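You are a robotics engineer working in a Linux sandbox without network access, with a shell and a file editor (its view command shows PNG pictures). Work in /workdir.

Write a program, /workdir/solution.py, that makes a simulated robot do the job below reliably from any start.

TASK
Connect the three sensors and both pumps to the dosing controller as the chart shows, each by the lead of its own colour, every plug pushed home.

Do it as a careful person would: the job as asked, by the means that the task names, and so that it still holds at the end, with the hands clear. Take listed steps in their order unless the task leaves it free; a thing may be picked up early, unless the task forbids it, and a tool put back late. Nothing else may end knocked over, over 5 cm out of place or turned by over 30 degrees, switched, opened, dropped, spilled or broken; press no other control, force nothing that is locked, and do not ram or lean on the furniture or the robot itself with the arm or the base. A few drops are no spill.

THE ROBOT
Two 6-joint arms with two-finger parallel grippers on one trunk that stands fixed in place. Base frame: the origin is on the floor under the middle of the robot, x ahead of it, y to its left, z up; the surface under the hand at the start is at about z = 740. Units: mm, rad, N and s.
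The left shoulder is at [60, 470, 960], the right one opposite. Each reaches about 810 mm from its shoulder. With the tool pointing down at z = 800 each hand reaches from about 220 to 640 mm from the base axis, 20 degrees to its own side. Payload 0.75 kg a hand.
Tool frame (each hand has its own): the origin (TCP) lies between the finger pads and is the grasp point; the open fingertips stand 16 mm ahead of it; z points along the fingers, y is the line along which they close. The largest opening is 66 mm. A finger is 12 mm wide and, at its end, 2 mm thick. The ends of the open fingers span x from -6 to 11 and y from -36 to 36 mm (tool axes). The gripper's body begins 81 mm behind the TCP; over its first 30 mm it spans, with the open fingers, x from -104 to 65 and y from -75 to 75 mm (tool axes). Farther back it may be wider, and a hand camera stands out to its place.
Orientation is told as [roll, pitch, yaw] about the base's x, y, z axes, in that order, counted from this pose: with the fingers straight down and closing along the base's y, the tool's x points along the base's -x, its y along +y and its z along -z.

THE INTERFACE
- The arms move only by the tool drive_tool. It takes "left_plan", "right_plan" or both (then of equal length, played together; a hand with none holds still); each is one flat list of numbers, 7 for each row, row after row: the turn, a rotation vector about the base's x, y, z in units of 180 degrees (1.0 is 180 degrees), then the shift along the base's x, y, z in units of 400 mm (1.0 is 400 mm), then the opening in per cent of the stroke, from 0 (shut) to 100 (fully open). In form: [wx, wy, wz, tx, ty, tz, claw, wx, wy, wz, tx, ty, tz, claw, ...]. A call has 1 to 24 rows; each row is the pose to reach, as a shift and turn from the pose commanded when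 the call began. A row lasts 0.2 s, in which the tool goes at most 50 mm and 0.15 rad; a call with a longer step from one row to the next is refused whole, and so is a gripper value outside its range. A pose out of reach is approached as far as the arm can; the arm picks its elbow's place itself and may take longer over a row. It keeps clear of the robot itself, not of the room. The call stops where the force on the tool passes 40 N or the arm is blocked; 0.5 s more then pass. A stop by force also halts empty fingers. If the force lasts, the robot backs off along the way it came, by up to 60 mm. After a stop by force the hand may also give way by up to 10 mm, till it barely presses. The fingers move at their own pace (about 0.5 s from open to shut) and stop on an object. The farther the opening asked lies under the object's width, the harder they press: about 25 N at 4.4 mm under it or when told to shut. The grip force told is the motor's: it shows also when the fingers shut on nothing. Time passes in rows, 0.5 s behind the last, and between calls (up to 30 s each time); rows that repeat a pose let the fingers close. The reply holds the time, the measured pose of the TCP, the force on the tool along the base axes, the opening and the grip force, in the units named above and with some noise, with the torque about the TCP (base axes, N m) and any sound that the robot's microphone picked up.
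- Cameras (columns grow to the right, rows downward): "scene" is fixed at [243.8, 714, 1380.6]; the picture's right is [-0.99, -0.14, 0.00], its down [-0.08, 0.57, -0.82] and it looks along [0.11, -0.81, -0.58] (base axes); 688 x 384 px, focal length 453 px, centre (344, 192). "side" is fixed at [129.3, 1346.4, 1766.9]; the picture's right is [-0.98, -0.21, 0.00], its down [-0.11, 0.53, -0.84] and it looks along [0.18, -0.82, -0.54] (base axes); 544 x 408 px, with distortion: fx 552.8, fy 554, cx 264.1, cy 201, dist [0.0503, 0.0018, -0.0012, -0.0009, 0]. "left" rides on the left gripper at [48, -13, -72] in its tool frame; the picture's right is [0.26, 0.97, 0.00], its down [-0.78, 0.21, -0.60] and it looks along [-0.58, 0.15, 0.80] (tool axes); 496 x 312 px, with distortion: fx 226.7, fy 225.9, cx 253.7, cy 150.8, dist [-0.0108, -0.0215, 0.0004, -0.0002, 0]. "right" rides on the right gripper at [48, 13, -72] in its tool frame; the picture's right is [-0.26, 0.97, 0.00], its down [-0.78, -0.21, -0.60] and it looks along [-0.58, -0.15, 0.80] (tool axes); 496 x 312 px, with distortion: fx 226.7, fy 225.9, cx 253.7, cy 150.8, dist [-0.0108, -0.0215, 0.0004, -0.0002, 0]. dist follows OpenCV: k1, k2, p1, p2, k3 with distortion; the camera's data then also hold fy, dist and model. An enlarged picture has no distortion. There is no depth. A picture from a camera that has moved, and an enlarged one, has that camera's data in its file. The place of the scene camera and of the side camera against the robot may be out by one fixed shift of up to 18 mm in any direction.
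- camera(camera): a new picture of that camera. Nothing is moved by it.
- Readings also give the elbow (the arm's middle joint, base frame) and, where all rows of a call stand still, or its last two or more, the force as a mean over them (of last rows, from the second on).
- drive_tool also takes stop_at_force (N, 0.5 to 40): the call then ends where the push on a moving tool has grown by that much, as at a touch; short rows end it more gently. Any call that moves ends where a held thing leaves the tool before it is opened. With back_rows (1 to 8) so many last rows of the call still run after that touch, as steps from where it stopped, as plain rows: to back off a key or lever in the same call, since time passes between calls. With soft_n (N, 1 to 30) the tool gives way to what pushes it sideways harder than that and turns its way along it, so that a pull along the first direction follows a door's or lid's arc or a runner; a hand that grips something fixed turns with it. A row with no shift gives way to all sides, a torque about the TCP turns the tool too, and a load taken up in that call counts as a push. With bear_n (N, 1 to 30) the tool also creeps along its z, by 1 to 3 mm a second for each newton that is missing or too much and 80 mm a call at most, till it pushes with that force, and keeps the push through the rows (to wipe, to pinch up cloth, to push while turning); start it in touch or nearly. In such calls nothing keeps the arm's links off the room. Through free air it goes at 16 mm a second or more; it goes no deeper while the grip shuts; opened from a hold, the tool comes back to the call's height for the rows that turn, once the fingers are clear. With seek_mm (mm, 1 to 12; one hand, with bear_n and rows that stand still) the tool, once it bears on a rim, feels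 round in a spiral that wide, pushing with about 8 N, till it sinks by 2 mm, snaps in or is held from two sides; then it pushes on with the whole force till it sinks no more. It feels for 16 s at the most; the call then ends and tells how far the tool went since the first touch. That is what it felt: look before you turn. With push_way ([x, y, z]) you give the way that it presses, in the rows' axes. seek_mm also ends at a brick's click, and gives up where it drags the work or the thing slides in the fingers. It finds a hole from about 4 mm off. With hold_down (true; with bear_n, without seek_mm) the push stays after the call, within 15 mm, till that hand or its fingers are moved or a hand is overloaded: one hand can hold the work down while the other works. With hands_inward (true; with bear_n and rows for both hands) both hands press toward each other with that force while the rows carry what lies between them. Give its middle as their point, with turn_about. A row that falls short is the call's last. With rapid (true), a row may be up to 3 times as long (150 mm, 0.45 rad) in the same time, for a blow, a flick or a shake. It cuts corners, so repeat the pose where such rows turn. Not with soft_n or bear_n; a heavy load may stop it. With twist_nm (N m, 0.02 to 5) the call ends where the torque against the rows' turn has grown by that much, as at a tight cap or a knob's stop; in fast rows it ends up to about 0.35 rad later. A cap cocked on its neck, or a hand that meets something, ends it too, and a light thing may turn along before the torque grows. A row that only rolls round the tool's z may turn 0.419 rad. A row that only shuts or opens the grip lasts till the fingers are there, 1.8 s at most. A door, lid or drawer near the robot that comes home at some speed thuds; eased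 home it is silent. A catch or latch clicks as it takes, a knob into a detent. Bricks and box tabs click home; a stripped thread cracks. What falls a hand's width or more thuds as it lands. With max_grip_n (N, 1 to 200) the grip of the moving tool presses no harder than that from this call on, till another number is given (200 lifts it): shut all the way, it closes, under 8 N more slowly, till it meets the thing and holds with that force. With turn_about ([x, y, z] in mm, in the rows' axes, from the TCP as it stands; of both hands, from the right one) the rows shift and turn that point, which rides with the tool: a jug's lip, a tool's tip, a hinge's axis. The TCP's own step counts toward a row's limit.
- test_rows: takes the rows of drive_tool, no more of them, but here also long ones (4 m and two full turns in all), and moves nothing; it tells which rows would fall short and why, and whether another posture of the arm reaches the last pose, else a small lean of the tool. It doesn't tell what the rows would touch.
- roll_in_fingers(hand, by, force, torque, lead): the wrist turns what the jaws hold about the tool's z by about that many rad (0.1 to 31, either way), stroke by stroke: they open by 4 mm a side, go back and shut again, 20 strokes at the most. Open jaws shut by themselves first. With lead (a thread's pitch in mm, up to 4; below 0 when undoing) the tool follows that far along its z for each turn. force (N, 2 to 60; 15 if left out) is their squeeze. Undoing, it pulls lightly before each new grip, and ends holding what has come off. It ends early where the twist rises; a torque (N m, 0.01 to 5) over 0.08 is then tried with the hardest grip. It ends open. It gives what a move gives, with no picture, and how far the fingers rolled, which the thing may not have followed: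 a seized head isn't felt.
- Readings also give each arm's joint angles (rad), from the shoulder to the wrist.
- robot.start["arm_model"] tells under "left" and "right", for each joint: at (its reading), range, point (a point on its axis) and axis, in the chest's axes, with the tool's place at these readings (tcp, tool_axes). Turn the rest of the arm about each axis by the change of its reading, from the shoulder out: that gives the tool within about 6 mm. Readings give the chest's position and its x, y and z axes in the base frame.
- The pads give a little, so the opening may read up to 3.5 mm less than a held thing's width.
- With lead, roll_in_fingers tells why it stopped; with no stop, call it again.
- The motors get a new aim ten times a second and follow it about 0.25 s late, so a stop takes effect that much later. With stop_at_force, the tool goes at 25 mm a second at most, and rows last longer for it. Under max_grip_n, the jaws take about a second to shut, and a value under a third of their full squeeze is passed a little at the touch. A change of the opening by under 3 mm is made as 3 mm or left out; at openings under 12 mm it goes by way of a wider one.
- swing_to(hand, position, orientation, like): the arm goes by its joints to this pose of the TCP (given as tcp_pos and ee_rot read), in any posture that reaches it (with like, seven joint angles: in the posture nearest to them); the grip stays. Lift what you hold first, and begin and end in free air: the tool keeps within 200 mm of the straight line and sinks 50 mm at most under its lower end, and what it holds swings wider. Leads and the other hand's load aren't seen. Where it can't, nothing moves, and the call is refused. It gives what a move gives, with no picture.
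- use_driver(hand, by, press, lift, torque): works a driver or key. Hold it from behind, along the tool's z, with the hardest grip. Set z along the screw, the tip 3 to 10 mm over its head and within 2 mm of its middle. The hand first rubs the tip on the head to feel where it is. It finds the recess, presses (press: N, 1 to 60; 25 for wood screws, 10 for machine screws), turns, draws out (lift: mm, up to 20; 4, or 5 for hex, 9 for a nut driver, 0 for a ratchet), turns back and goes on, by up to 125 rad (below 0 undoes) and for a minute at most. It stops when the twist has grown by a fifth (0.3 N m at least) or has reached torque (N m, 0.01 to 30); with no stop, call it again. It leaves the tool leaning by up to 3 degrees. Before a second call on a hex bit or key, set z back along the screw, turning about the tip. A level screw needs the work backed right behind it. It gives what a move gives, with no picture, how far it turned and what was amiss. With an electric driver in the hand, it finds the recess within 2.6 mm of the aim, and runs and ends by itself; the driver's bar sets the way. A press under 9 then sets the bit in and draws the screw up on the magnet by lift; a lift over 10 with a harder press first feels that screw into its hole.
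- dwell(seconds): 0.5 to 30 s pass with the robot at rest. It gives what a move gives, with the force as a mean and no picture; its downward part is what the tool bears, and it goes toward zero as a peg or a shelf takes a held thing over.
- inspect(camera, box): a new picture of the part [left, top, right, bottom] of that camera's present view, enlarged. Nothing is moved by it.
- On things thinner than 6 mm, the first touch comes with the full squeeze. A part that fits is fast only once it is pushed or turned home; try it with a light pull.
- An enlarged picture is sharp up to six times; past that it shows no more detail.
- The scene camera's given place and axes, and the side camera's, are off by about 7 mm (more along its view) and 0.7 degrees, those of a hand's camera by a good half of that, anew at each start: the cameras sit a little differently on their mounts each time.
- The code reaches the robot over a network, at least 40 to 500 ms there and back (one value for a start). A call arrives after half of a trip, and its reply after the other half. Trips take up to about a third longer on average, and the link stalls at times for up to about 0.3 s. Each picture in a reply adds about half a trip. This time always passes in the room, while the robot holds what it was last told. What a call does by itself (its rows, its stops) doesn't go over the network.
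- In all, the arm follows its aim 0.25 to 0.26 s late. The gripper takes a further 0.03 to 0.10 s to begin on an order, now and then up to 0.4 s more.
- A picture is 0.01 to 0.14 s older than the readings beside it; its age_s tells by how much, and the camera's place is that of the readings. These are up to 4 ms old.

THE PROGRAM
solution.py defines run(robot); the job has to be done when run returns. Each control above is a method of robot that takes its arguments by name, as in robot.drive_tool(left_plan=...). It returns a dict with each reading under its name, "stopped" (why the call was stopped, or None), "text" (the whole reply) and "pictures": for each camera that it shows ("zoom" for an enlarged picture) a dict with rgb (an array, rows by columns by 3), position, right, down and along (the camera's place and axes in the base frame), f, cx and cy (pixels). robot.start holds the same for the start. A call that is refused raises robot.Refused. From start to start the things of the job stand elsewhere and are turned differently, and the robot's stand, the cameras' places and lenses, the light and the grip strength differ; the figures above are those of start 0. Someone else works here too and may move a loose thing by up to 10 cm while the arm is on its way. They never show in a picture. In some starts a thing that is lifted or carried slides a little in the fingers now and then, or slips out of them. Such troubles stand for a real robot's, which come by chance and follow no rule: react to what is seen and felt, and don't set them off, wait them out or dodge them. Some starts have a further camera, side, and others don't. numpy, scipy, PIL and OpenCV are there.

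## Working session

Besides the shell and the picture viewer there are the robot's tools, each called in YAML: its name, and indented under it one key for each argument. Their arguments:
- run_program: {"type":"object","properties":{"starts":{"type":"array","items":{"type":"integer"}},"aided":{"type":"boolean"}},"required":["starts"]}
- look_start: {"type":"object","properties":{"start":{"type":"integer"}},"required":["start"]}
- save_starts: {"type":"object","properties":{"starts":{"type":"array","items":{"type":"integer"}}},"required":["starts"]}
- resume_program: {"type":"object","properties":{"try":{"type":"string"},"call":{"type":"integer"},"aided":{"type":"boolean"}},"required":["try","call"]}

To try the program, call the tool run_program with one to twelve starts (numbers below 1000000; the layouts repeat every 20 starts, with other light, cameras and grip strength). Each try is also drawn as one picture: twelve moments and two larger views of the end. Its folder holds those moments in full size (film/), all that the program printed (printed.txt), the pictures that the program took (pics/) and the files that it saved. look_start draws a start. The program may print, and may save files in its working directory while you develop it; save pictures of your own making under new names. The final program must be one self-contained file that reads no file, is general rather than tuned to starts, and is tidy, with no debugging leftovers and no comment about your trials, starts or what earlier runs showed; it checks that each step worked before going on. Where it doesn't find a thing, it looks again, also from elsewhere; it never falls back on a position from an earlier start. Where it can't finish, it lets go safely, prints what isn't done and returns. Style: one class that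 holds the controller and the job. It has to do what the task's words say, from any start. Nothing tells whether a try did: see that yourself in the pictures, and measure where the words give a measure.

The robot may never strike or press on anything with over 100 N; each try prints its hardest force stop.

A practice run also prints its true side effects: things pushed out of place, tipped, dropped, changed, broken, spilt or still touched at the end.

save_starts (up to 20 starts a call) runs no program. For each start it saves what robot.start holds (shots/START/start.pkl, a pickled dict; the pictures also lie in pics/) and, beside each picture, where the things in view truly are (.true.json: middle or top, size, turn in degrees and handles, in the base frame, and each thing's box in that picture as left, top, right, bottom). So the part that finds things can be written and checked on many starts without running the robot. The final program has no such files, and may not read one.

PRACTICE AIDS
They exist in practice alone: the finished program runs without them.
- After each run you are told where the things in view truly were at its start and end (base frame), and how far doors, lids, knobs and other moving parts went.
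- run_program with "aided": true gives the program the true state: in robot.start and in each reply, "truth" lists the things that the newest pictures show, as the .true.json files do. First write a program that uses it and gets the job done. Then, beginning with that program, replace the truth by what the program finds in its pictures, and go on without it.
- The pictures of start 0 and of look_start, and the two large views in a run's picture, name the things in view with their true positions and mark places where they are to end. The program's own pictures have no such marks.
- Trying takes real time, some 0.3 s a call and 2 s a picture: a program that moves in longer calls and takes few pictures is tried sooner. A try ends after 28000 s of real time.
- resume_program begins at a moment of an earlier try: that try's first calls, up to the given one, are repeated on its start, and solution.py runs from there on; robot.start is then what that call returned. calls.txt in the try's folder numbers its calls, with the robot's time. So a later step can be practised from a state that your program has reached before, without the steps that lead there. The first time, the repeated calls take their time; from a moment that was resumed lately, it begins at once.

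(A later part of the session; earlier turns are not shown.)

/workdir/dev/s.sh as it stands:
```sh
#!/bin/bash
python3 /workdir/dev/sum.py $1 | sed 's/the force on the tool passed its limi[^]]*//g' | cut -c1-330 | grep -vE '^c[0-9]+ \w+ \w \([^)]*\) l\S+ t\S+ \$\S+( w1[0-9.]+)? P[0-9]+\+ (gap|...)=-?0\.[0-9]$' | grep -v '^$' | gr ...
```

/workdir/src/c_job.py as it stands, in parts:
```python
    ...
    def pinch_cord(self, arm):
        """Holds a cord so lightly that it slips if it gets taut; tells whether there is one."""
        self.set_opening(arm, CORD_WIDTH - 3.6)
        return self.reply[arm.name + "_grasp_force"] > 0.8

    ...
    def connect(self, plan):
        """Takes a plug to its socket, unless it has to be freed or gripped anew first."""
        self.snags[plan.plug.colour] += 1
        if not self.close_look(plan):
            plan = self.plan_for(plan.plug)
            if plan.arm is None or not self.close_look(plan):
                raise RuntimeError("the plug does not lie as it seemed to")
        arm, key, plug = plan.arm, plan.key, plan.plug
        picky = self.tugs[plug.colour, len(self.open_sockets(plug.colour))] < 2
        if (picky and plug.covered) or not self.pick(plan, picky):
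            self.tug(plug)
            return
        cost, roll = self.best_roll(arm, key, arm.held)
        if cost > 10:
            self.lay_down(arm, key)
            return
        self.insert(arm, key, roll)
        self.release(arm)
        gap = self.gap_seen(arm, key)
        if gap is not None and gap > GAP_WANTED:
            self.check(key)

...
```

resume_program:
  try: "040_start127"
  call: 357

```text
start 127: the program ran to its end; ended at 579 s after 78 calls; force stops 2, the hardest at 40 N; side effects: none; picture: runs/043_start127/film.png
truly, at the start (base frame, mm): blue lead middle [292.0, 282.0, 743.0]; blue plug middle [254.0, 148.0, 747.0], turned -172.0 degrees; blue plug middle [294.0, 142.0, 747.0], turned 95.0 degrees; yellow lead middle [285.0, 147.0, 747.0]; yellow plug middle [292.0, 9.0, 747.0], turned 123.0 degrees; yellow plug middle [331.0, 17.0, 747.0], turned 96.0 degrees; green lead middle [418.0, 181.0, 743.0]; green plug middle [416.0, 41.0, 747.0], turned -95.0 degrees; green plug middle [456.0, 46.0, 747.0], turned -76.0 degrees; purple lead middle [275.0, -261.0, 743.0]; purple plug middle [316.0, -130.0, 747.0], turned -58.0 degrees; purple plug middle [352.0, -147.0, 747.0], turned -50.0 degrees; red lead middle [367.0, -244.0, 743.0]; red plug middle [420.0, -118.0, 747.0], turned -124.0 degrees; red plug middle [455.0, -139.0, 747.0], turned -131.0 degrees
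truly, at the end (base frame, mm): blue lead middle [396.0, 217.0, 763.0]; blue plug middle [518.0, 100.0, 785.0], turned 92.0 degrees; blue plug middle [518.0, 325.0, 785.0], turned 27.0 degrees; yellow lead middle [391.0, 163.0, 762.0]; yellow plug middle [518.0, 55.0, 785.0], turned 89.0 degrees; yellow plug middle [518.0, 262.0, 785.0], turned 118.0 degrees; green lead middle [389.0, 110.0, 761.0]; green plug middle [518.0, 10.0, 785.0], turned 90.0 degrees; green plug middle [518.0, 199.0, 785.0], turned 115.0 degrees; purple lead middle [387.0, -132.0, 762.0]; purple plug middle [516.0, -50.0, 785.0], turned 85.0 degrees; purple plug middle [516.0, -210.0, 785.0], turned -117.0 degrees; red lead middle [393.0, -209.0, 762.0]; red plug middle [516.0, -100.0, 785.0], turned -97.0 degrees; red plug middle [516.0, -305.0, 785.0], turned -140.0 degrees
all ten plugs are home
```

```bash
cd /workdir; grep -E 'PLAN|XX|TUG|tug|jaws|shift|close|table|!!|ROCK' runs/043_start127/dbg.txt | cut -c1-130; grep -B4 -A3 'passed its' runs/043_start127/dbg.txt | cut -c1-130
```

```text
  table v0 bl(309,134,746 h-90 q0.76 c0.5C*)
PLAN c3 t482.8 bld left bl(309,134,746 h-90 q0.76 c0.5C*) lean 0 tilt 22 cost 2.2
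  close v1 bl(309,134,747 h-90 q0.76 c1.0C*) 0 21
 TUG c5 bl(309,134,747 h-90 q0.76 c1.0C*)
  table v2 bl(309,134,747 h-90 q0.76 c1.0C*)
  tug left [298.9 204.5 755. ] to [298.9 294.5 755. ] length 72
  cord shift v3 [0. 0. 0.]
  jaws 1.4 -> 3.2 13.0
  jaws 30 -> 30.2 0.0
  table v4
  table v5
  table v6 bl(318,221,746 h-85 q1.00 c0.0*)
PLAN c23 t510.7 bld left bl(318,221,746 h-85 q1.00 c0.0*) lean -8 tilt 22 cost 1.0
  close v7 bl(319,221,747 h-85 q1.00 c0.0*) 0 28
  jaws 0 -> 13.0 32.9
 ROCK c48
  !! c52 t546.6 ['heard: snap']
  jaws 30 -> 29.9 0.1
```

```bash
cd /workdir; sed -i 's/len(self.open_sockets(plug.colour))\] < 2/len(self.open_sockets(plug.colour))] < 3/; s/"""Holds a cord so lightly that it slips if it gets taut; tells whether there is one."""/"""Holds a cord with about half the full squeeze; tells whether there is one."""/; s/_grasp_force"\] > 0.8/_grasp_force"] > 2/' src/c_job.py; grep -n -A4 'def pinch_cord' src/c_job.py; dev/build.sh dev
```

```text
375:    def pinch_cord(self, arm):
376-        """Holds a cord with about half the full squeeze; tells whether there is one."""
377-        self.set_opening(arm, CORD_WIDTH - 3.6)
378-        return self.reply[arm.name + "_grasp_force"] > 2
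379-
```

run_program:
  starts: [136,137,138,139,140,141,142,143,147,148,151,154]

```text
start 136: the program ran to its end; ended at 594 s after 414 calls; force stops 0; side effects: none; picture: runs/044_start136/film.png
truly, at the start (base frame, mm): blue lead middle [294.0, 245.0, 743.0]; blue plug middle [204.0, 138.0, 747.0], turned -148.0 degrees; blue plug middle [238.0, 117.0, 747.0], turned -119.0 degrees; yellow lead middle [369.0, 136.0, 743.0]; yellow plug middle [356.0, -2.0, 747.0], turned 101.0 degrees; yellow plug middle [396.0, 1.0, 747.0], turned 92.0 degrees; green lead middle [411.0, 275.0, 743.0]; green plug middle [383.0, 144.0, 747.0], turned 82.0 degrees; green plug middle [422.0, 133.0, 747.0], turned 93.0 degrees; purple lead middle [235.0, -115.0, 743.0]; purple plug middle [256.0, 21.0, 747.0], turned -50.0 degrees; purple plug middle [294.0, 9.0, 747.0], turned -41.0 degrees; red lead middle [367.0, -286.0, 743.0]; red plug middle [407.0, -155.0, 747.0], turned -118.0 degrees; red plug middle [443.0, -172.0, 747.0], turned -125.0 degrees
truly, at the end (base frame, mm): blue lead middle [344.0, 213.0, 762.0]; blue plug middle [468.0, 100.0, 785.0], turned -137.0 degrees; blue plug middle [468.0, 325.0, 785.0], turned -93.0 degrees; yellow lead middle [353.0, 189.0, 758.0]; yellow plug middle [468.0, 55.0, 785.0], turned -72.0 degrees; yellow plug middle [468.0, 262.0, 785.0], turned -64.0 degrees; green lead middle [340.0, 97.0, 761.0]; green plug middle [468.0, 10.0, 785.0], turned 91.0 degrees; green plug middle [468.0, 199.0, 785.0], turned -99.0 degrees; purple lead middle [337.0, -132.0, 763.0]; purple plug middle [466.0, -50.0, 785.0], turned 95.0 degrees; purple plug middle [466.0, -210.0, 785.0], turned -167.0 degrees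; red lead middle [342.0, -208.0, 760.0]; red plug middle [466.0, -100.0, 785.0], turned -103.0 degrees; red plug middle [466.0, -305.0, 785.0], turned 47.0 degrees
all ten plugs are home

start 137: the program ran to its end; ended at 513 s after 403 calls; force stops 1, the hardest at 40 N; side effects: none; picture: runs/044_start137/film.png
truly, at the start (base frame, mm): blue lead middle [236.0, 158.0, 743.0]; blue plug middle [204.0, 23.0, 747.0], turned -122.0 degrees; blue plug middle [244.0, 19.0, 747.0], turned -92.0 degrees; yellow lead middle [401.0, 144.0, 744.0]; yellow plug middle [295.0, 50.0, 747.0], turned 99.0 degrees; yellow plug middle [329.0, 29.0, 747.0], turned -166.0 degrees; green lead middle [423.0, 183.0, 744.0]; green plug middle [400.0, 44.0, 747.0], turned -87.0 degrees; green plug middle [442.0, 45.0, 747.0], turned 123.0 degrees; purple lead middle [359.0, -301.0, 743.0]; purple plug middle [296.0, -179.0, 747.0], turned -13.0 degrees; purple plug middle [334.0, -166.0, 747.0], turned -5.0 degrees; red lead middle [460.0, -173.0, 780.0]; red plug middle [393.0, -74.0, 747.0], turned 17.0 degrees; red plug middle [426.0, -52.0, 747.0], turned 63.0 degrees
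truly, at the end (base frame, mm): blue lead middle [344.0, 213.0, 762.0]; blue plug middle [468.0, 100.0, 785.0], turned -85.0 degrees; blue plug middle [468.0, 325.0, 785.0], turned -89.0 degrees; yellow lead middle [395.0, 181.0, 769.0]; yellow plug middle [468.0, 55.0, 785.0], turned 90.0 degrees; yellow plug middle [468.0, 262.0, 785.0], turned -90.0 degrees; green lead middle [407.0, 148.0, 771.0]; green plug middle [468.0, 10.0, 785.0], turned 90.0 degrees; green plug middle [468.0, 199.0, 785.0], turned -83.0 degrees; purple lead middle [337.0, -134.0, 762.0]; purple plug middle [466.0, -50.0, 785.0], turned -127.0 degrees; purple plug middle [466.0, -210.0, 785.0], turned -131.0 degrees; red lead middle [390.0, -233.0, 764.0]; red plug middle [466.0, -100.0, 785.0], turned 130.0 degrees; red plug middle [466.0, -305.0, 785.0], turned 170.0 degrees
all ten plugs are home

start 138: the program ran to its end; ended at 581 s after 405 calls; force stops 0; side effects: none; picture: runs/044_start138/film.png
truly, at the start (base frame, mm): blue lead middle [372.0, 262.0, 744.0]; blue plug middle [294.0, 147.0, 747.0], turned -151.0 degrees; blue plug middle [330.0, 129.0, 747.0], turned -112.0 degrees; yellow lead middle [312.0, 145.0, 745.0]; yellow plug middle [303.0, 7.0, 747.0], turned 103.0 degrees; yellow plug middle [343.0, 12.0, 747.0], turned 86.0 degrees; green lead middle [407.0, 140.0, 743.0]; green plug middle [413.0, 0.0, 747.0], turned -5.0 degrees; green plug middle [452.0, 8.0, 747.0], turned -91.0 degrees; purple lead middle [278.0, -309.0, 743.0]; purple plug middle [317.0, -177.0, 747.0], turned -57.0 degrees; purple plug middle [353.0, -194.0, 747.0], turned -48.0 degrees; red lead middle [508.0, -331.0, 743.0]; red plug middle [467.0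, -212.0, 747.0], turned 160.0 degrees; red plug middle [502.0, -191.0, 747.0], turned 97.0 degrees
truly, at the end (base frame, mm): blue lead middle [400.0, 159.0, 766.0]; blue plug middle [518.0, 50.0, 785.0], turned 91.0 degrees; blue plug middle [518.0, 275.0, 785.0], turned 69.0 degrees; yellow lead middle [392.0, 114.0, 762.0]; yellow plug middle [518.0, 5.0, 785.0], turned 90.0 degrees; yellow plug middle [518.0, 212.0, 785.0], turned -107.0 degrees; green lead middle [396.0, 59.0, 764.0]; green plug middle [518.0, -40.0, 785.0], turned 90.0 degrees; green plug middle [518.0, 149.0, 785.0], turned 88.0 degrees; purple lead middle [387.0, -188.0, 761.0]; purple plug middle [516.0, -100.0, 785.0], turned 89.0 degrees; purple plug middle [516.0, -260.0, 785.0], turned 155.0 degrees; red lead middle [392.0, -240.0, 762.0]; red plug middle [516.0, -150.0, 785.0], turned 62.0 degrees; red plug middle [516.0, -355.0, 785.0], turned -91.0 degrees
all ten plugs are home

start 139: the program ran to its end; ended at 586 s after 434 calls; force stops 2, the hardest at 40 N; side effects: none; picture: runs/044_start139/film.png
truly, at the start (base frame, mm): blue lead middle [303.0, 308.0, 743.0]; blue plug middle [282.0, 170.0, 747.0], turned -117.0 degrees; blue plug middle [322.0, 170.0, 747.0], turned -88.0 degrees; yellow lead middle [405.0, 217.0, 743.0]; yellow plug middle [355.0, 96.0, 747.0], turned -82.0 degrees; yellow plug middle [389.0, 76.0, 747.0], turned 74.0 degrees; green lead middle [458.0, 312.0, 743.0]; green plug middle [438.0, 174.0, 747.0], turned -102.0 degrees; green plug middle [478.0, 174.0, 747.0], turned -83.0 degrees; purple lead middle [416.0, -8.0, 743.0]; purple plug middle [459.0, 96.0, 747.0], turned 25.0 degrees; purple plug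 middle [499.0, 98.0, 747.0], turned 17.0 degrees; red lead middle [497.0, -107.0, 743.0]; red plug middle [460.0, 25.0, 747.0], turned 168.0 degrees; red plug middle [500.0, 31.0, 747.0], turned -134.0 degrees
truly, at the end (base frame, mm): blue lead middle [408.0, 263.0, 766.0]; blue plug middle [518.0, 375.0, 785.0], turned -90.0 degrees; blue plug middle [518.0, 150.0, 785.0], turned -3.0 degrees; yellow lead middle [401.0, 196.0, 764.0]; yellow plug middle [518.0, 105.0, 785.0], turned 133.0 degrees; yellow plug middle [518.0, 312.0, 785.0], turned 96.0 degrees; green lead middle [393.0, 170.0, 762.0]; green plug middle [518.0, 60.0, 785.0], turned 87.0 degrees; green plug middle [518.0, 249.0, 785.0], turned -93.0 degrees; purple lead middle [471.0, -107.0, 759.0]; purple plug middle [516.0, 0.0, 785.0], turned -90.0 degrees; purple plug middle [516.0, -160.0, 785.0], turned -138.0 degrees; red lead middle [439.0, -173.0, 767.0]; red plug middle [515.0, -50.0, 786.0], turned 100.0 degrees; red plug middle [516.0, -255.0, 785.0], turned 73.0 degrees
all ten plugs are home

start 140: the program ran to its end; ended at 608 s after 372 calls; force stops 0; side effects: none; picture: runs/044_start140/film.png
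truly, at the start (base frame, mm): blue lead middle [322.0, 122.0, 744.0]; blue plug middle [255.0, -3.0, 747.0], turned 136.0 degrees; blue plug middle [294.0, -11.0, 747.0], turned -164.0 degrees; yellow lead middle [344.0, 140.0, 745.0]; yellow plug middle [347.0, 0.0, 747.0], turned -61.0 degrees; yellow plug middle [385.0, 7.0, 747.0], turned -67.0 degrees; green lead middle [400.0, 178.0, 745.0]; green plug middle [438.0, 44.0, 747.0], turned 14.0 degrees; green plug middle [477.0, 61.0, 747.0], turned 26.0 degrees; purple lead middle [377.0, -227.0, 743.0]; purple plug middle [314.0, -103.0, 747.0], turned 117.0 degrees; purple plug middle [353.0, -94.0, 747.0], turned -50.0 degrees; red lead middle [438.0, -288.0, 744.0]; red plug middle [439.0, -151.0, 747.0], turned -129.0 degrees; red plug middle [478.0, -157.0, 747.0], turned 177.0 degrees
truly, at the end (base frame, mm): blue lead middle [422.0, 188.0, 780.0]; blue plug middle [518.0, 100.0, 785.0], turned -88.0 degrees; blue plug middle [518.0, 325.0, 785.0], turned 93.0 degrees; yellow lead middle [420.0, 171.0, 776.0]; yellow plug middle [518.0, 55.0, 785.0], turned 90.0 degrees; yellow plug middle [518.0, 262.0, 785.0], turned 101.0 degrees; green lead middle [417.0, 149.0, 765.0]; green plug middle [518.0, 10.0, 785.0], turned 90.0 degrees; green plug middle [518.0, 199.0, 785.0], turned 120.0 degrees; purple lead middle [387.0, -132.0, 762.0]; purple plug middle [516.0, -50.0, 785.0], turned 94.0 degrees; purple plug middle [516.0, -210.0, 785.0], turned -142.0 degrees; red lead middle [394.0, -206.0, 761.0]; red plug middle [516.0, -100.0, 785.0], turned -96.0 degrees; red plug middle [516.0, -305.0, 785.0], turned -159.0 degrees
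all ten plugs are home

start 141: the program ran to its end; ended at 751 s after 451 calls; force stops 2, the hardest at 40 N; side effects: none; picture: runs/044_start141/film.png
truly, at the start (base frame, mm): blue lead middle [354.0, 343.0, 743.0]; blue plug middle [305.0, 213.0, 747.0], turned -129.0 degrees; blue plug middle [344.0, 204.0, 747.0], turned -100.0 degrees; yellow lead middle [459.0, 349.0, 743.0]; yellow plug middle [392.0, 227.0, 747.0], turned -96.0 degrees; yellow plug middle [429.0, 213.0, 747.0], turned -82.0 degrees; green lead middle [561.0, 267.0, 779.0]; green plug middle [499.0, 163.0, 747.0], turned 172.0 degrees; green plug middle [532.0, 140.0, 747.0], turned 122.0 degrees; purple lead middle [350.0, -136.0, 744.0]; purple plug middle [368.0, -1.0, 747.0], turned 17.0 degrees; purple plug middle [407.0, -10.0, 747.0], turned -120.0 degrees; red lead middle [396.0, -31.0, 743.0]; red plug middle [420.0, 105.0, 747.0], turned 69.0 degrees; red plug middle [457.0, 91.0, 747.0], turned -105.0 degrees
truly, at the end (base frame, mm): blue lead middle [442.0, 313.0, 767.0]; blue plug middle [568.0, 200.0, 785.0], turned -13.0 degrees; blue plug middle [568.0, 425.0, 785.0], turned -124.0 degrees; yellow lead middle [449.0, 254.0, 764.0]; yellow plug middle [568.0, 155.0, 785.0], turned 105.0 degrees; yellow plug middle [568.0, 362.0, 785.0], turned 45.0 degrees; green lead middle [443.0, 228.0, 763.0]; green plug middle [568.0, 110.0, 785.0], turned -90.0 degrees; green plug middle [568.0, 299.0, 785.0], turned -95.0 degrees; purple lead middle [442.0, -58.0, 764.0]; purple plug middle [565.0, 51.0, 785.0], turned -94.0 degrees; purple plug middle [566.0, -110.0, 785.0], turned 87.0 degrees; red lead middle [488.0, -119.0, 770.0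]; red plug middle [565.0, 0.0, 785.0], turned -90.0 degrees; red plug middle [566.0, -205.0, 785.0], turned -17.0 degrees
all ten plugs are home

start 142: the program ran to its end; ended at 505 s after 380 calls; force stops 0; side effects: none; picture: runs/044_start142/film.png
truly, at the start (base frame, mm): blue lead middle [314.0, 190.0, 743.0]; blue plug middle [257.0, 62.0, 747.0], turned -131.0 degrees; blue plug middle [296.0, 52.0, 747.0], turned 142.0 degrees; yellow lead middle [397.0, 246.0, 743.0]; yellow plug middle [357.0, 115.0, 747.0], turned -92.0 degrees; yellow plug middle [393.0, 104.0, 747.0], turned 88.0 degrees; green lead middle [434.0, 147.0, 743.0]; green plug middle [420.0, 6.0, 747.0], turned -141.0 degrees; green plug middle [459.0, 16.0, 747.0], turned -115.0 degrees; purple lead middle [391.0, -184.0, 743.0]; purple plug middle [302.0, -81.0, 747.0], turned 0.0 degrees; purple plug middle [335.0, -59.0, 747.0], turned 9.0 degrees; red lead middle [506.0, -173.0, 780.0]; red plug middle [444.0, -68.0, 747.0], turned 20.0 degrees; red plug middle [481.0, -51.0, 747.0], turned 23.0 degrees
truly, at the end (base frame, mm): blue lead middle [399.0, 212.0, 759.0]; blue plug middle [518.0, 100.0, 785.0], turned -67.0 degrees; blue plug middle [518.0, 325.0, 785.0], turned 93.0 degrees; yellow lead middle [394.0, 162.0, 760.0]; yellow plug middle [518.0, 55.0, 785.0], turned 88.0 degrees; yellow plug middle [518.0, 262.0, 785.0], turned -102.0 degrees; green lead middle [409.0, 143.0, 763.0]; green plug middle [518.0, 10.0, 785.0], turned 90.0 degrees; green plug middle [518.0, 199.0, 785.0], turned -131.0 degrees; purple lead middle [390.0, -128.0, 764.0]; purple plug middle [516.0, -50.0, 785.0], turned 95.0 degrees; purple plug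 middle [516.0, -210.0, 785.0], turned 174.0 degrees; red lead middle [447.0, -242.0, 768.0]; red plug middle [516.0, -100.0, 786.0], turned -90.0 degrees; red plug middle [515.0, -305.0, 786.0], turned -141.0 degrees
all ten plugs are home

start 143: the program ran to its end; ended at 637 s after 420 calls; force stops 2, the hardest at 40 N; side effects: none; picture: runs/044_start143/film.png
truly, at the start (base frame, mm): blue lead middle [390.0, 69.0, 748.0]; blue plug middle [295.0, -31.0, 747.0], turned 53.0 degrees; blue plug middle [328.0, -54.0, 747.0], turned 42.0 degrees; yellow lead middle [306.0, 219.0, 743.0]; yellow plug middle [335.0, 83.0, 747.0], turned -52.0 degrees; yellow plug middle [372.0, 96.0, 747.0], turned -163.0 degrees; green lead middle [454.0, 158.0, 743.0]; green plug middle [452.0, 19.0, 747.0], turned 104.0 degrees; green plug middle [492.0, 24.0, 747.0], turned -78.0 degrees; purple lead middle [321.0, -290.0, 743.0]; purple plug middle [294.0, -156.0, 747.0], turned -29.0 degrees; purple plug middle [334.0, -154.0, 747.0], turned -21.0 degrees; red lead middle [390.0, -191.0, 743.0]; red plug middle [426.0, -56.0, 747.0], turned 67.0 degrees; red plug middle [458.0, -80.0, 747.0], turned 24.0 degrees
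truly, at the end (base frame, mm): blue lead middle [431.0, 184.0, 771.0]; blue plug middle [518.0, 50.0, 785.0], turned 90.0 degrees; blue plug middle [518.0, 275.0, 785.0], turned 29.0 degrees; yellow lead middle [392.0, 110.0, 762.0]; yellow plug middle [518.0, 5.0, 785.0], turned 89.0 degrees; yellow plug middle [518.0, 212.0, 785.0], turned -103.0 degrees; green lead middle [399.0, 86.0, 761.0]; green plug middle [518.0, -40.0, 785.0], turned 90.0 degrees; green plug middle [518.0, 149.0, 785.0], turned 104.0 degrees; purple lead middle [387.0, -181.0, 763.0]; purple plug middle [515.0, -100.0, 785.0], turned -168.0 degrees; purple plug middle [516.0, -260.0, 785.0], turned 164.0 degrees; red lead middle [395.0, -271.0, 761.0]; red plug middle [516.0, -150.0, 786.0], turned -171.0 degrees; red plug middle [516.0, -355.0, 785.0], turned -93.0 degrees
all ten plugs are home

start 147: the program ran to its end; ended at 592 s after 413 calls; force stops 0; side effects: none; picture: runs/044_start147/film.png
truly, at the start (base frame, mm): blue lead middle [292.0, 282.0, 743.0]; blue plug middle [254.0, 148.0, 747.0], turned -172.0 degrees; blue plug middle [294.0, 142.0, 747.0], turned 95.0 degrees; yellow lead middle [285.0, 147.0, 747.0]; yellow plug middle [292.0, 9.0, 747.0], turned 123.0 degrees; yellow plug middle [331.0, 17.0, 747.0], turned 96.0 degrees; green lead middle [418.0, 181.0, 743.0]; green plug middle [416.0, 41.0, 747.0], turned -95.0 degrees; green plug middle [456.0, 46.0, 747.0], turned -76.0 degrees; purple lead middle [275.0, -261.0, 743.0]; purple plug middle [316.0, -130.0, 747.0], turned -58.0 degrees; purple plug middle [352.0, -147.0, 747.0], turned -50.0 degrees; red lead middle [367.0, -244.0, 743.0]; red plug middle [420.0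, -118.0, 747.0], turned -124.0 degrees; red plug middle [455.0, -139.0, 747.0], turned -131.0 degrees
truly, at the end (base frame, mm): blue lead middle [396.0, 218.0, 763.0]; blue plug middle [518.0, 100.0, 785.0], turned 91.0 degrees; blue plug middle [518.0, 325.0, 785.0], turned 16.0 degrees; yellow lead middle [390.0, 160.0, 764.0]; yellow plug middle [518.0, 55.0, 785.0], turned 90.0 degrees; yellow plug middle [518.0, 262.0, 785.0], turned 98.0 degrees; green lead middle [390.0, 105.0, 761.0]; green plug middle [518.0, 10.0, 785.0], turned 90.0 degrees; green plug middle [518.0, 199.0, 785.0], turned -66.0 degrees; purple lead middle [387.0, -131.0, 762.0]; purple plug middle [516.0, -50.0, 785.0], turned 95.0 degrees; purple plug middle [516.0, -210.0, 785.0], turned 107.0 degrees; red lead middle [393.0, -209.0, 761.0]; red plug middle [516.0, -100.0, 785.0], turned -64.0 degrees; red plug middle [516.0, -305.0, 785.0], turned -66.0 degrees
all ten plugs are home

start 148: the program ran to its end; ended at 685 s after 515 calls; force stops 4, the hardest at 40 N; side effects: none; picture: runs/044_start148/film.png
truly, at the start (base frame, mm): blue lead middle [308.0, 136.0, 743.0]; blue plug middle [300.0, 0.0, 747.0], turned 151.0 degrees; blue plug middle [340.0, -2.0, 747.0], turned 141.0 degrees; yellow lead middle [452.0, 219.0, 745.0]; yellow plug middle [346.0, 131.0, 747.0], turned -108.0 degrees; yellow plug middle [377.0, 99.0, 747.0], turned -123.0 degrees; green lead middle [468.0, 186.0, 743.0]; green plug middle [435.0, 46.0, 747.0], turned 13.0 degrees; green plug middle [473.0, 52.0, 747.0], turned -18.0 degrees; purple lead middle [279.0, -216.0, 743.0]; purple plug middle [319.0, -85.0, 747.0], turned -58.0 degrees; purple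 plug middle [355.0, -102.0, 747.0], turned -49.0 degrees; red lead middle [484.0, -205.0, 743.0]; red plug middle [445.0, -78.0, 747.0], turned 119.0 degrees; red plug middle [483.0, -65.0, 747.0], turned 96.0 degrees
truly, at the end (base frame, mm): blue lead middle [394.0, 209.0, 762.0]; blue plug middle [518.0, 100.0, 785.0], turned -99.0 degrees; blue plug middle [518.0, 325.0, 785.0], turned -135.0 degrees; yellow lead middle [392.0, 154.0, 761.0]; yellow plug middle [518.0, 55.0, 785.0], turned 91.0 degrees; yellow plug middle [518.0, 262.0, 785.0], turned -88.0 degrees; green lead middle [414.0, 107.0, 757.0]; green plug middle [518.0, 199.0, 785.0], turned -113.0 degrees; green plug middle [518.0, 10.0, 785.0], turned 90.0 degrees; purple lead middle [387.0, -131.0, 762.0]; purple plug middle [516.0, -50.0, 785.0], turned 90.0 degrees; purple plug middle [516.0, -210.0, 785.0], turned -168.0 degrees; red lead middle [462.0, -225.0, 765.0]; red plug middle [516.0, -100.0, 785.0], turned -114.0 degrees; red plug middle [515.0, -305.0, 786.0], turned -133.0 degrees
connect: the plug has turned too far in the fingers
all ten plugs are home

start 151: the program ran to its end; ended at 762 s after 455 calls; force stops 2, the hardest at 40 N; side effects: none; picture: runs/044_start151/film.png
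truly, at the start (base frame, mm): blue lead middle [277.0, 37.0, 743.0]; blue plug middle [247.0, -99.0, 747.0], turned -121.0 degrees; blue plug middle [287.0, -102.0, 747.0], turned -92.0 degrees; yellow lead middle [400.0, 38.0, 744.0]; yellow plug middle [337.0, -83.0, 747.0], turned 82.0 degrees; yellow plug middle [375.0, -96.0, 747.0], turned 44.0 degrees; green lead middle [377.0, 130.0, 743.0]; green plug middle [366.0, -9.0, 747.0], turned 95.0 degrees; green plug middle [406.0, -7.0, 747.0], turned -85.0 degrees; purple lead middle [290.0, -321.0, 743.0]; purple plug middle [249.0, -190.0, 747.0], turned -23.0 degrees; purple plug middle [288.0, -183.0, 747.0], turned -15.0 degrees; red lead middle [429.0, -363.0, 743.0]; red plug middle [400.0, -234.0, 747.0], turned 114.0 degrees; red plug middle [439.0, -224.0, 747.0], turned 92.0 degrees; lead chart middle [729.0, -47.0, 873.0], turned -91.0 degrees
truly, at the end (base frame, mm): blue lead middle [355.0, 86.0, 759.0]; blue plug middle [468.0, 0.0, 785.0], turned 91.0 degrees; blue plug middle [468.0, 225.0, 785.0], turned -148.0 degrees; yellow lead middle [397.0, 76.0, 765.0]; yellow plug middle [468.0, -45.0, 785.0], turned 90.0 degrees; yellow plug middle [468.0, 162.0, 785.0], turned 36.0 degrees; green lead middle [346.0, 30.0, 761.0]; green plug middle [468.0, -90.0, 785.0], turned 87.0 degrees; green plug middle [468.0, 99.0, 785.0], turned 122.0 degrees; purple lead middle [337.0, -231.0, 762.0]; purple plug middle [466.0, -150.0, 785.0], turned -135.0 degrees; purple plug middle [466.0, -310.0, 785.0], turned -95.0 degrees; red lead middle [420.0, -299.0, 758.0]; red plug middle [465.0, -200.0, 786.0], turned 177.0 degrees; red plug middle [466.0, -405.0, 785.0], turned -89.0 degrees
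all ten plugs are home

start 154: the program ran to its end; ended at 501 s after 387 calls; force stops 0; side effects: none; picture: runs/044_start154/film.png
truly, at the start (base frame, mm): blue lead middle [287.0, 157.0, 744.0]; blue plug middle [206.0, 39.0, 747.0], turned -39.0 degrees; blue plug middle [243.0, 27.0, 747.0], turned -118.0 degrees; yellow lead middle [293.0, 141.0, 744.0]; yellow plug middle [290.0, 2.0, 747.0], turned 86.0 degrees; yellow plug middle [330.0, 7.0, 747.0], turned -63.0 degrees; green lead middle [389.0, 97.0, 743.0]; green plug middle [381.0, -42.0, 747.0], turned -97.0 degrees; green plug middle [421.0, -39.0, 747.0], turned -79.0 degrees; purple lead middle [359.0, -263.0, 743.0]; purple plug middle [265.0, -164.0, 747.0], turned 146.0 degrees; purple plug middle [297.0, -140.0, 747.0], turned 75.0 degrees; red lead middle [323.0, -308.0, 744.0]; red plug middle [349.0, -175.0, 747.0], turned -109.0 degrees; red plug middle [387.0, -185.0, 747.0], turned -113.0 degrees; lead chart middle [727.0, -227.0, 873.0], turned -104.0 degrees
truly, at the end (base frame, mm): blue lead middle [388.0, 171.0, 770.0]; blue plug middle [468.0, 50.0, 785.0], turned 89.0 degrees; blue plug middle [468.0, 275.0, 785.0], turned -89.0 degrees; yellow lead middle [391.0, 131.0, 777.0]; yellow plug middle [468.0, 5.0, 785.0], turned 90.0 degrees; yellow plug middle [468.0, 212.0, 785.0], turned -29.0 degrees; green lead middle [390.0, 109.0, 773.0]; green plug middle [468.0, -40.0, 785.0], turned 90.0 degrees; green plug middle [468.0, 149.0, 785.0], turned 98.0 degrees; purple lead middle [338.0, -181.0, 762.0]; purple plug middle [466.0, -100.0, 785.0], turned -93.0 degrees; purple plug middle [466.0, -260.0, 785.0], turned -110.0 degrees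; red lead middle [342.0, -259.0, 761.0]; red plug middle [466.0, -150.0, 785.0], turned -149.0 degrees; red plug middle [466.0, -355.0, 785.0], turned -89.0 degrees
all ten plugs are home
```

```bash
cd /workdir; ls; wc -l src/*; cat dev/build.sh; dev/s.sh 044 | cut -c1-220 | head -80
```

```text
__pycache__
dev
pics
runs
shots
solution.py
src
src_v1
src_v2
src_v3
src_v4
src_v5
src_v6
start0
  594 src/a_head.py
  313 src/b_core.py
  765 src/c_job.py
 1672 total
#!/bin/bash
cd /workdir; cat src/a_head.py > solution.py; printf '\n\n' >> solution.py; cat src/b_core.py src/c_job.py >> solution.py
if [ "$1" != final ]; then cat dev/debug.py >> solution.py; fi
if [ -n "$2" ]; then echo "RESUME = ('$1', $2)" >> solution.py; fi
python3 -m py_compile solution.py
===== 044_start136
c199 yec l (355,6 h-94 c0.2) l0 t22 $2.0 [TUG c201 ye(355,7,747 h-95 q0.86 c0.7C*)] [tug left [358.6  46.7 755. ] to [298.6 106.7 755. ] length 40]
END plugged 10 setbacks {} calls 415 t 593.8 wall 792 cpu 29
===== 044_start137
c99 grc l (402,44 h-88 c0.0) l0 t27 $1.7 [!40N] P9+ gap=-0.4
c135 grd l (447,44 h-102 c0.0) l24 t-12 $17.9 w15.4 [LAY c146 grd]
END plugged 10 setbacks {} calls 404 t 513.2 wall 825 cpu 26
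===== 044_start138
c66 red r (507,-188 h67 c0.0) l-24 t17 $8.1 w15.4 [LAY c77 red]
END plugged 10 setbacks {} calls 406 t 581.0 wall 841 cpu 26
===== 044_start139
c97 puc l (458,98 h93 c0.0) l-16 t22 $7.2 [!40N] [!40N] P5+ gap=-0.6
c197 pud l (497,100 h94 c0.0) l-24 t-12 $20.0 w15.7 [LAY c210 pud]
c361 blc l (320,171 h-92 c0.0C) l0 t22 $0.9 [TUG c363 bl(321,170,747 h-91 q0.58 c0.0C*)] [tug left [321.7 226.2 755. ] to [261.7 286.2 755. ] length 56]
END plugged 10 setbacks {} calls 435 t 585.8 wall 810 cpu 27
===== 044_start140
END plugged 10 setbacks {} calls 373 t 607.7 wall 850 cpu 24
===== 044_start141
c129 rec l (422,109 h73 c0.0) l-8 t27 $4.8 [!40N] P9+ gap=0.9 gap=0.5
c166 yec l (409,248 h-115 c0.1) l0 t22 $0.9 [!40N] P10+ gap=-0.7
c344 puc r (374,0 h94 c0.0) l0 t22 $10.0 [LAY c355 puc]
CHECK c394 t659.5 bld=-0.1 yed=-0.2 grd=-0.2 blc=-0.4 yec=-0.3 grc=-0.5 puc=0.1 rec=1.1 [AGAIN c410 rec 1.1] rec=-0.1 pud=None pud=0.1 red=-0.1
END plugged 10 setbacks {} calls 452 t 751.1 wall 981 cpu 27
===== 044_start142
c39 red r (473,-47 h114 c0.0) l-32 t22 $9.8 w15.7 P7+ gap=None
c228 pud r (331,-59 h122 c0.0) l0 t22 $0.8 P7+ gap=None
CHECK c357 t476.4 bld=-0.1 yed=-0.1 grd=-0.1 blc=-0.3 yec=-0.2 grc=0.1 puc=-0.7 rec=-0.7 pud=-0.4 red=None red=-0.4
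END plugged 10 setbacks {} calls 381 t 505.4 wall 731 cpu 24
===== 044_start143
c167 bld l (334,-54 h-130 c0.0) l8 t22 $1.5 P4- [SHED c191] P4- P8+ gap=-0.1
c365 yec l (331,53 h-73 c0.0) l-8 t27 $3.1 [!40N] [!40N] P9+ gap=-0.2
END plugged 10 setbacks {} calls 421 t 636.5 wall 869 cpu 24
===== 044_start147
c343 bld l (310,129 h-87 c1.0C) l0 t22 $2.3 [TUG c345 bl(310,129,747 h-88 q0.63 c0.5C*)] [tug left [296.5 198.6 755. ] to [296.5 288.6 755. ] length 72]
END plugged 10 setbacks {} calls 414 t 591.6 wall 803 cpu 26
===== 044_start148
c33 red r (481,-66 h109 c0.0) l-32 t27 $10.1 w15.5 P9+ gap=0.9 gap=0.9 [AGAIN c69 red 0.9] gap=0.2
c120 grd l (475,57 h-99 c0.0) l24 t17 $5.2 w15.5 [!40N] [!40N] P8- [SHED c154] [!40N] [!40N] P9- [XX c180 t238.7 insert: the plug has turned too far in the fingers] [LAY c181 grd]
c408 yed l (458,77 h-86 c0.2C) l16 t22 $4.2 [TUG c410 ye(458,77,748 h-85 q0.71 c0.2C*)] [tug left [425.4 174.7 755. ] to [335.4 204.7 755. ] length 104]
END plugged 10 setbacks {'green': 1} calls 516 t 685.1 wall 977 cpu 31
===== 044_start151
c70 rec r (398,-231 h105 c0.0) l-8 t17 $2.5 [!40N] P7+ gap=-0.7
c206 grc l (363,-4 h-84 c0.7) l0 t27 $5.6 [CAUGHT v51] [TUG c217 gr(364,-6,745 h-85 q0.70 c0.5)] [tug left [335.2 142.3 755. ] to [275.2 202.3 755. ] length 152]
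c366 grc r (347,54 h-58 c1.9) l24 t17 $7.7 [CAUGHT v84] [TUG c377 gr(349,53,747 h-58 q0.73 c0.8)] [tug left [324.4  84.2 755. ] to [294.4 144.2 755. ] length 40]
c396 grc l (318,104 h-50 c0.3) l16 t32 $8.9 [!40N] P10+ gap=0.2
END plugged 10 setbacks {} calls 456 t 762.1 wall 1044 cpu 27
===== 044_start154
c234 bld l (249,30 h-126 c0.0) l0 t22 $0.8 P8+ gap=0.7 gap=-0.0
END plugged 10 setbacks {} calls 388 t 500.5 wall 759 cpu 23
```

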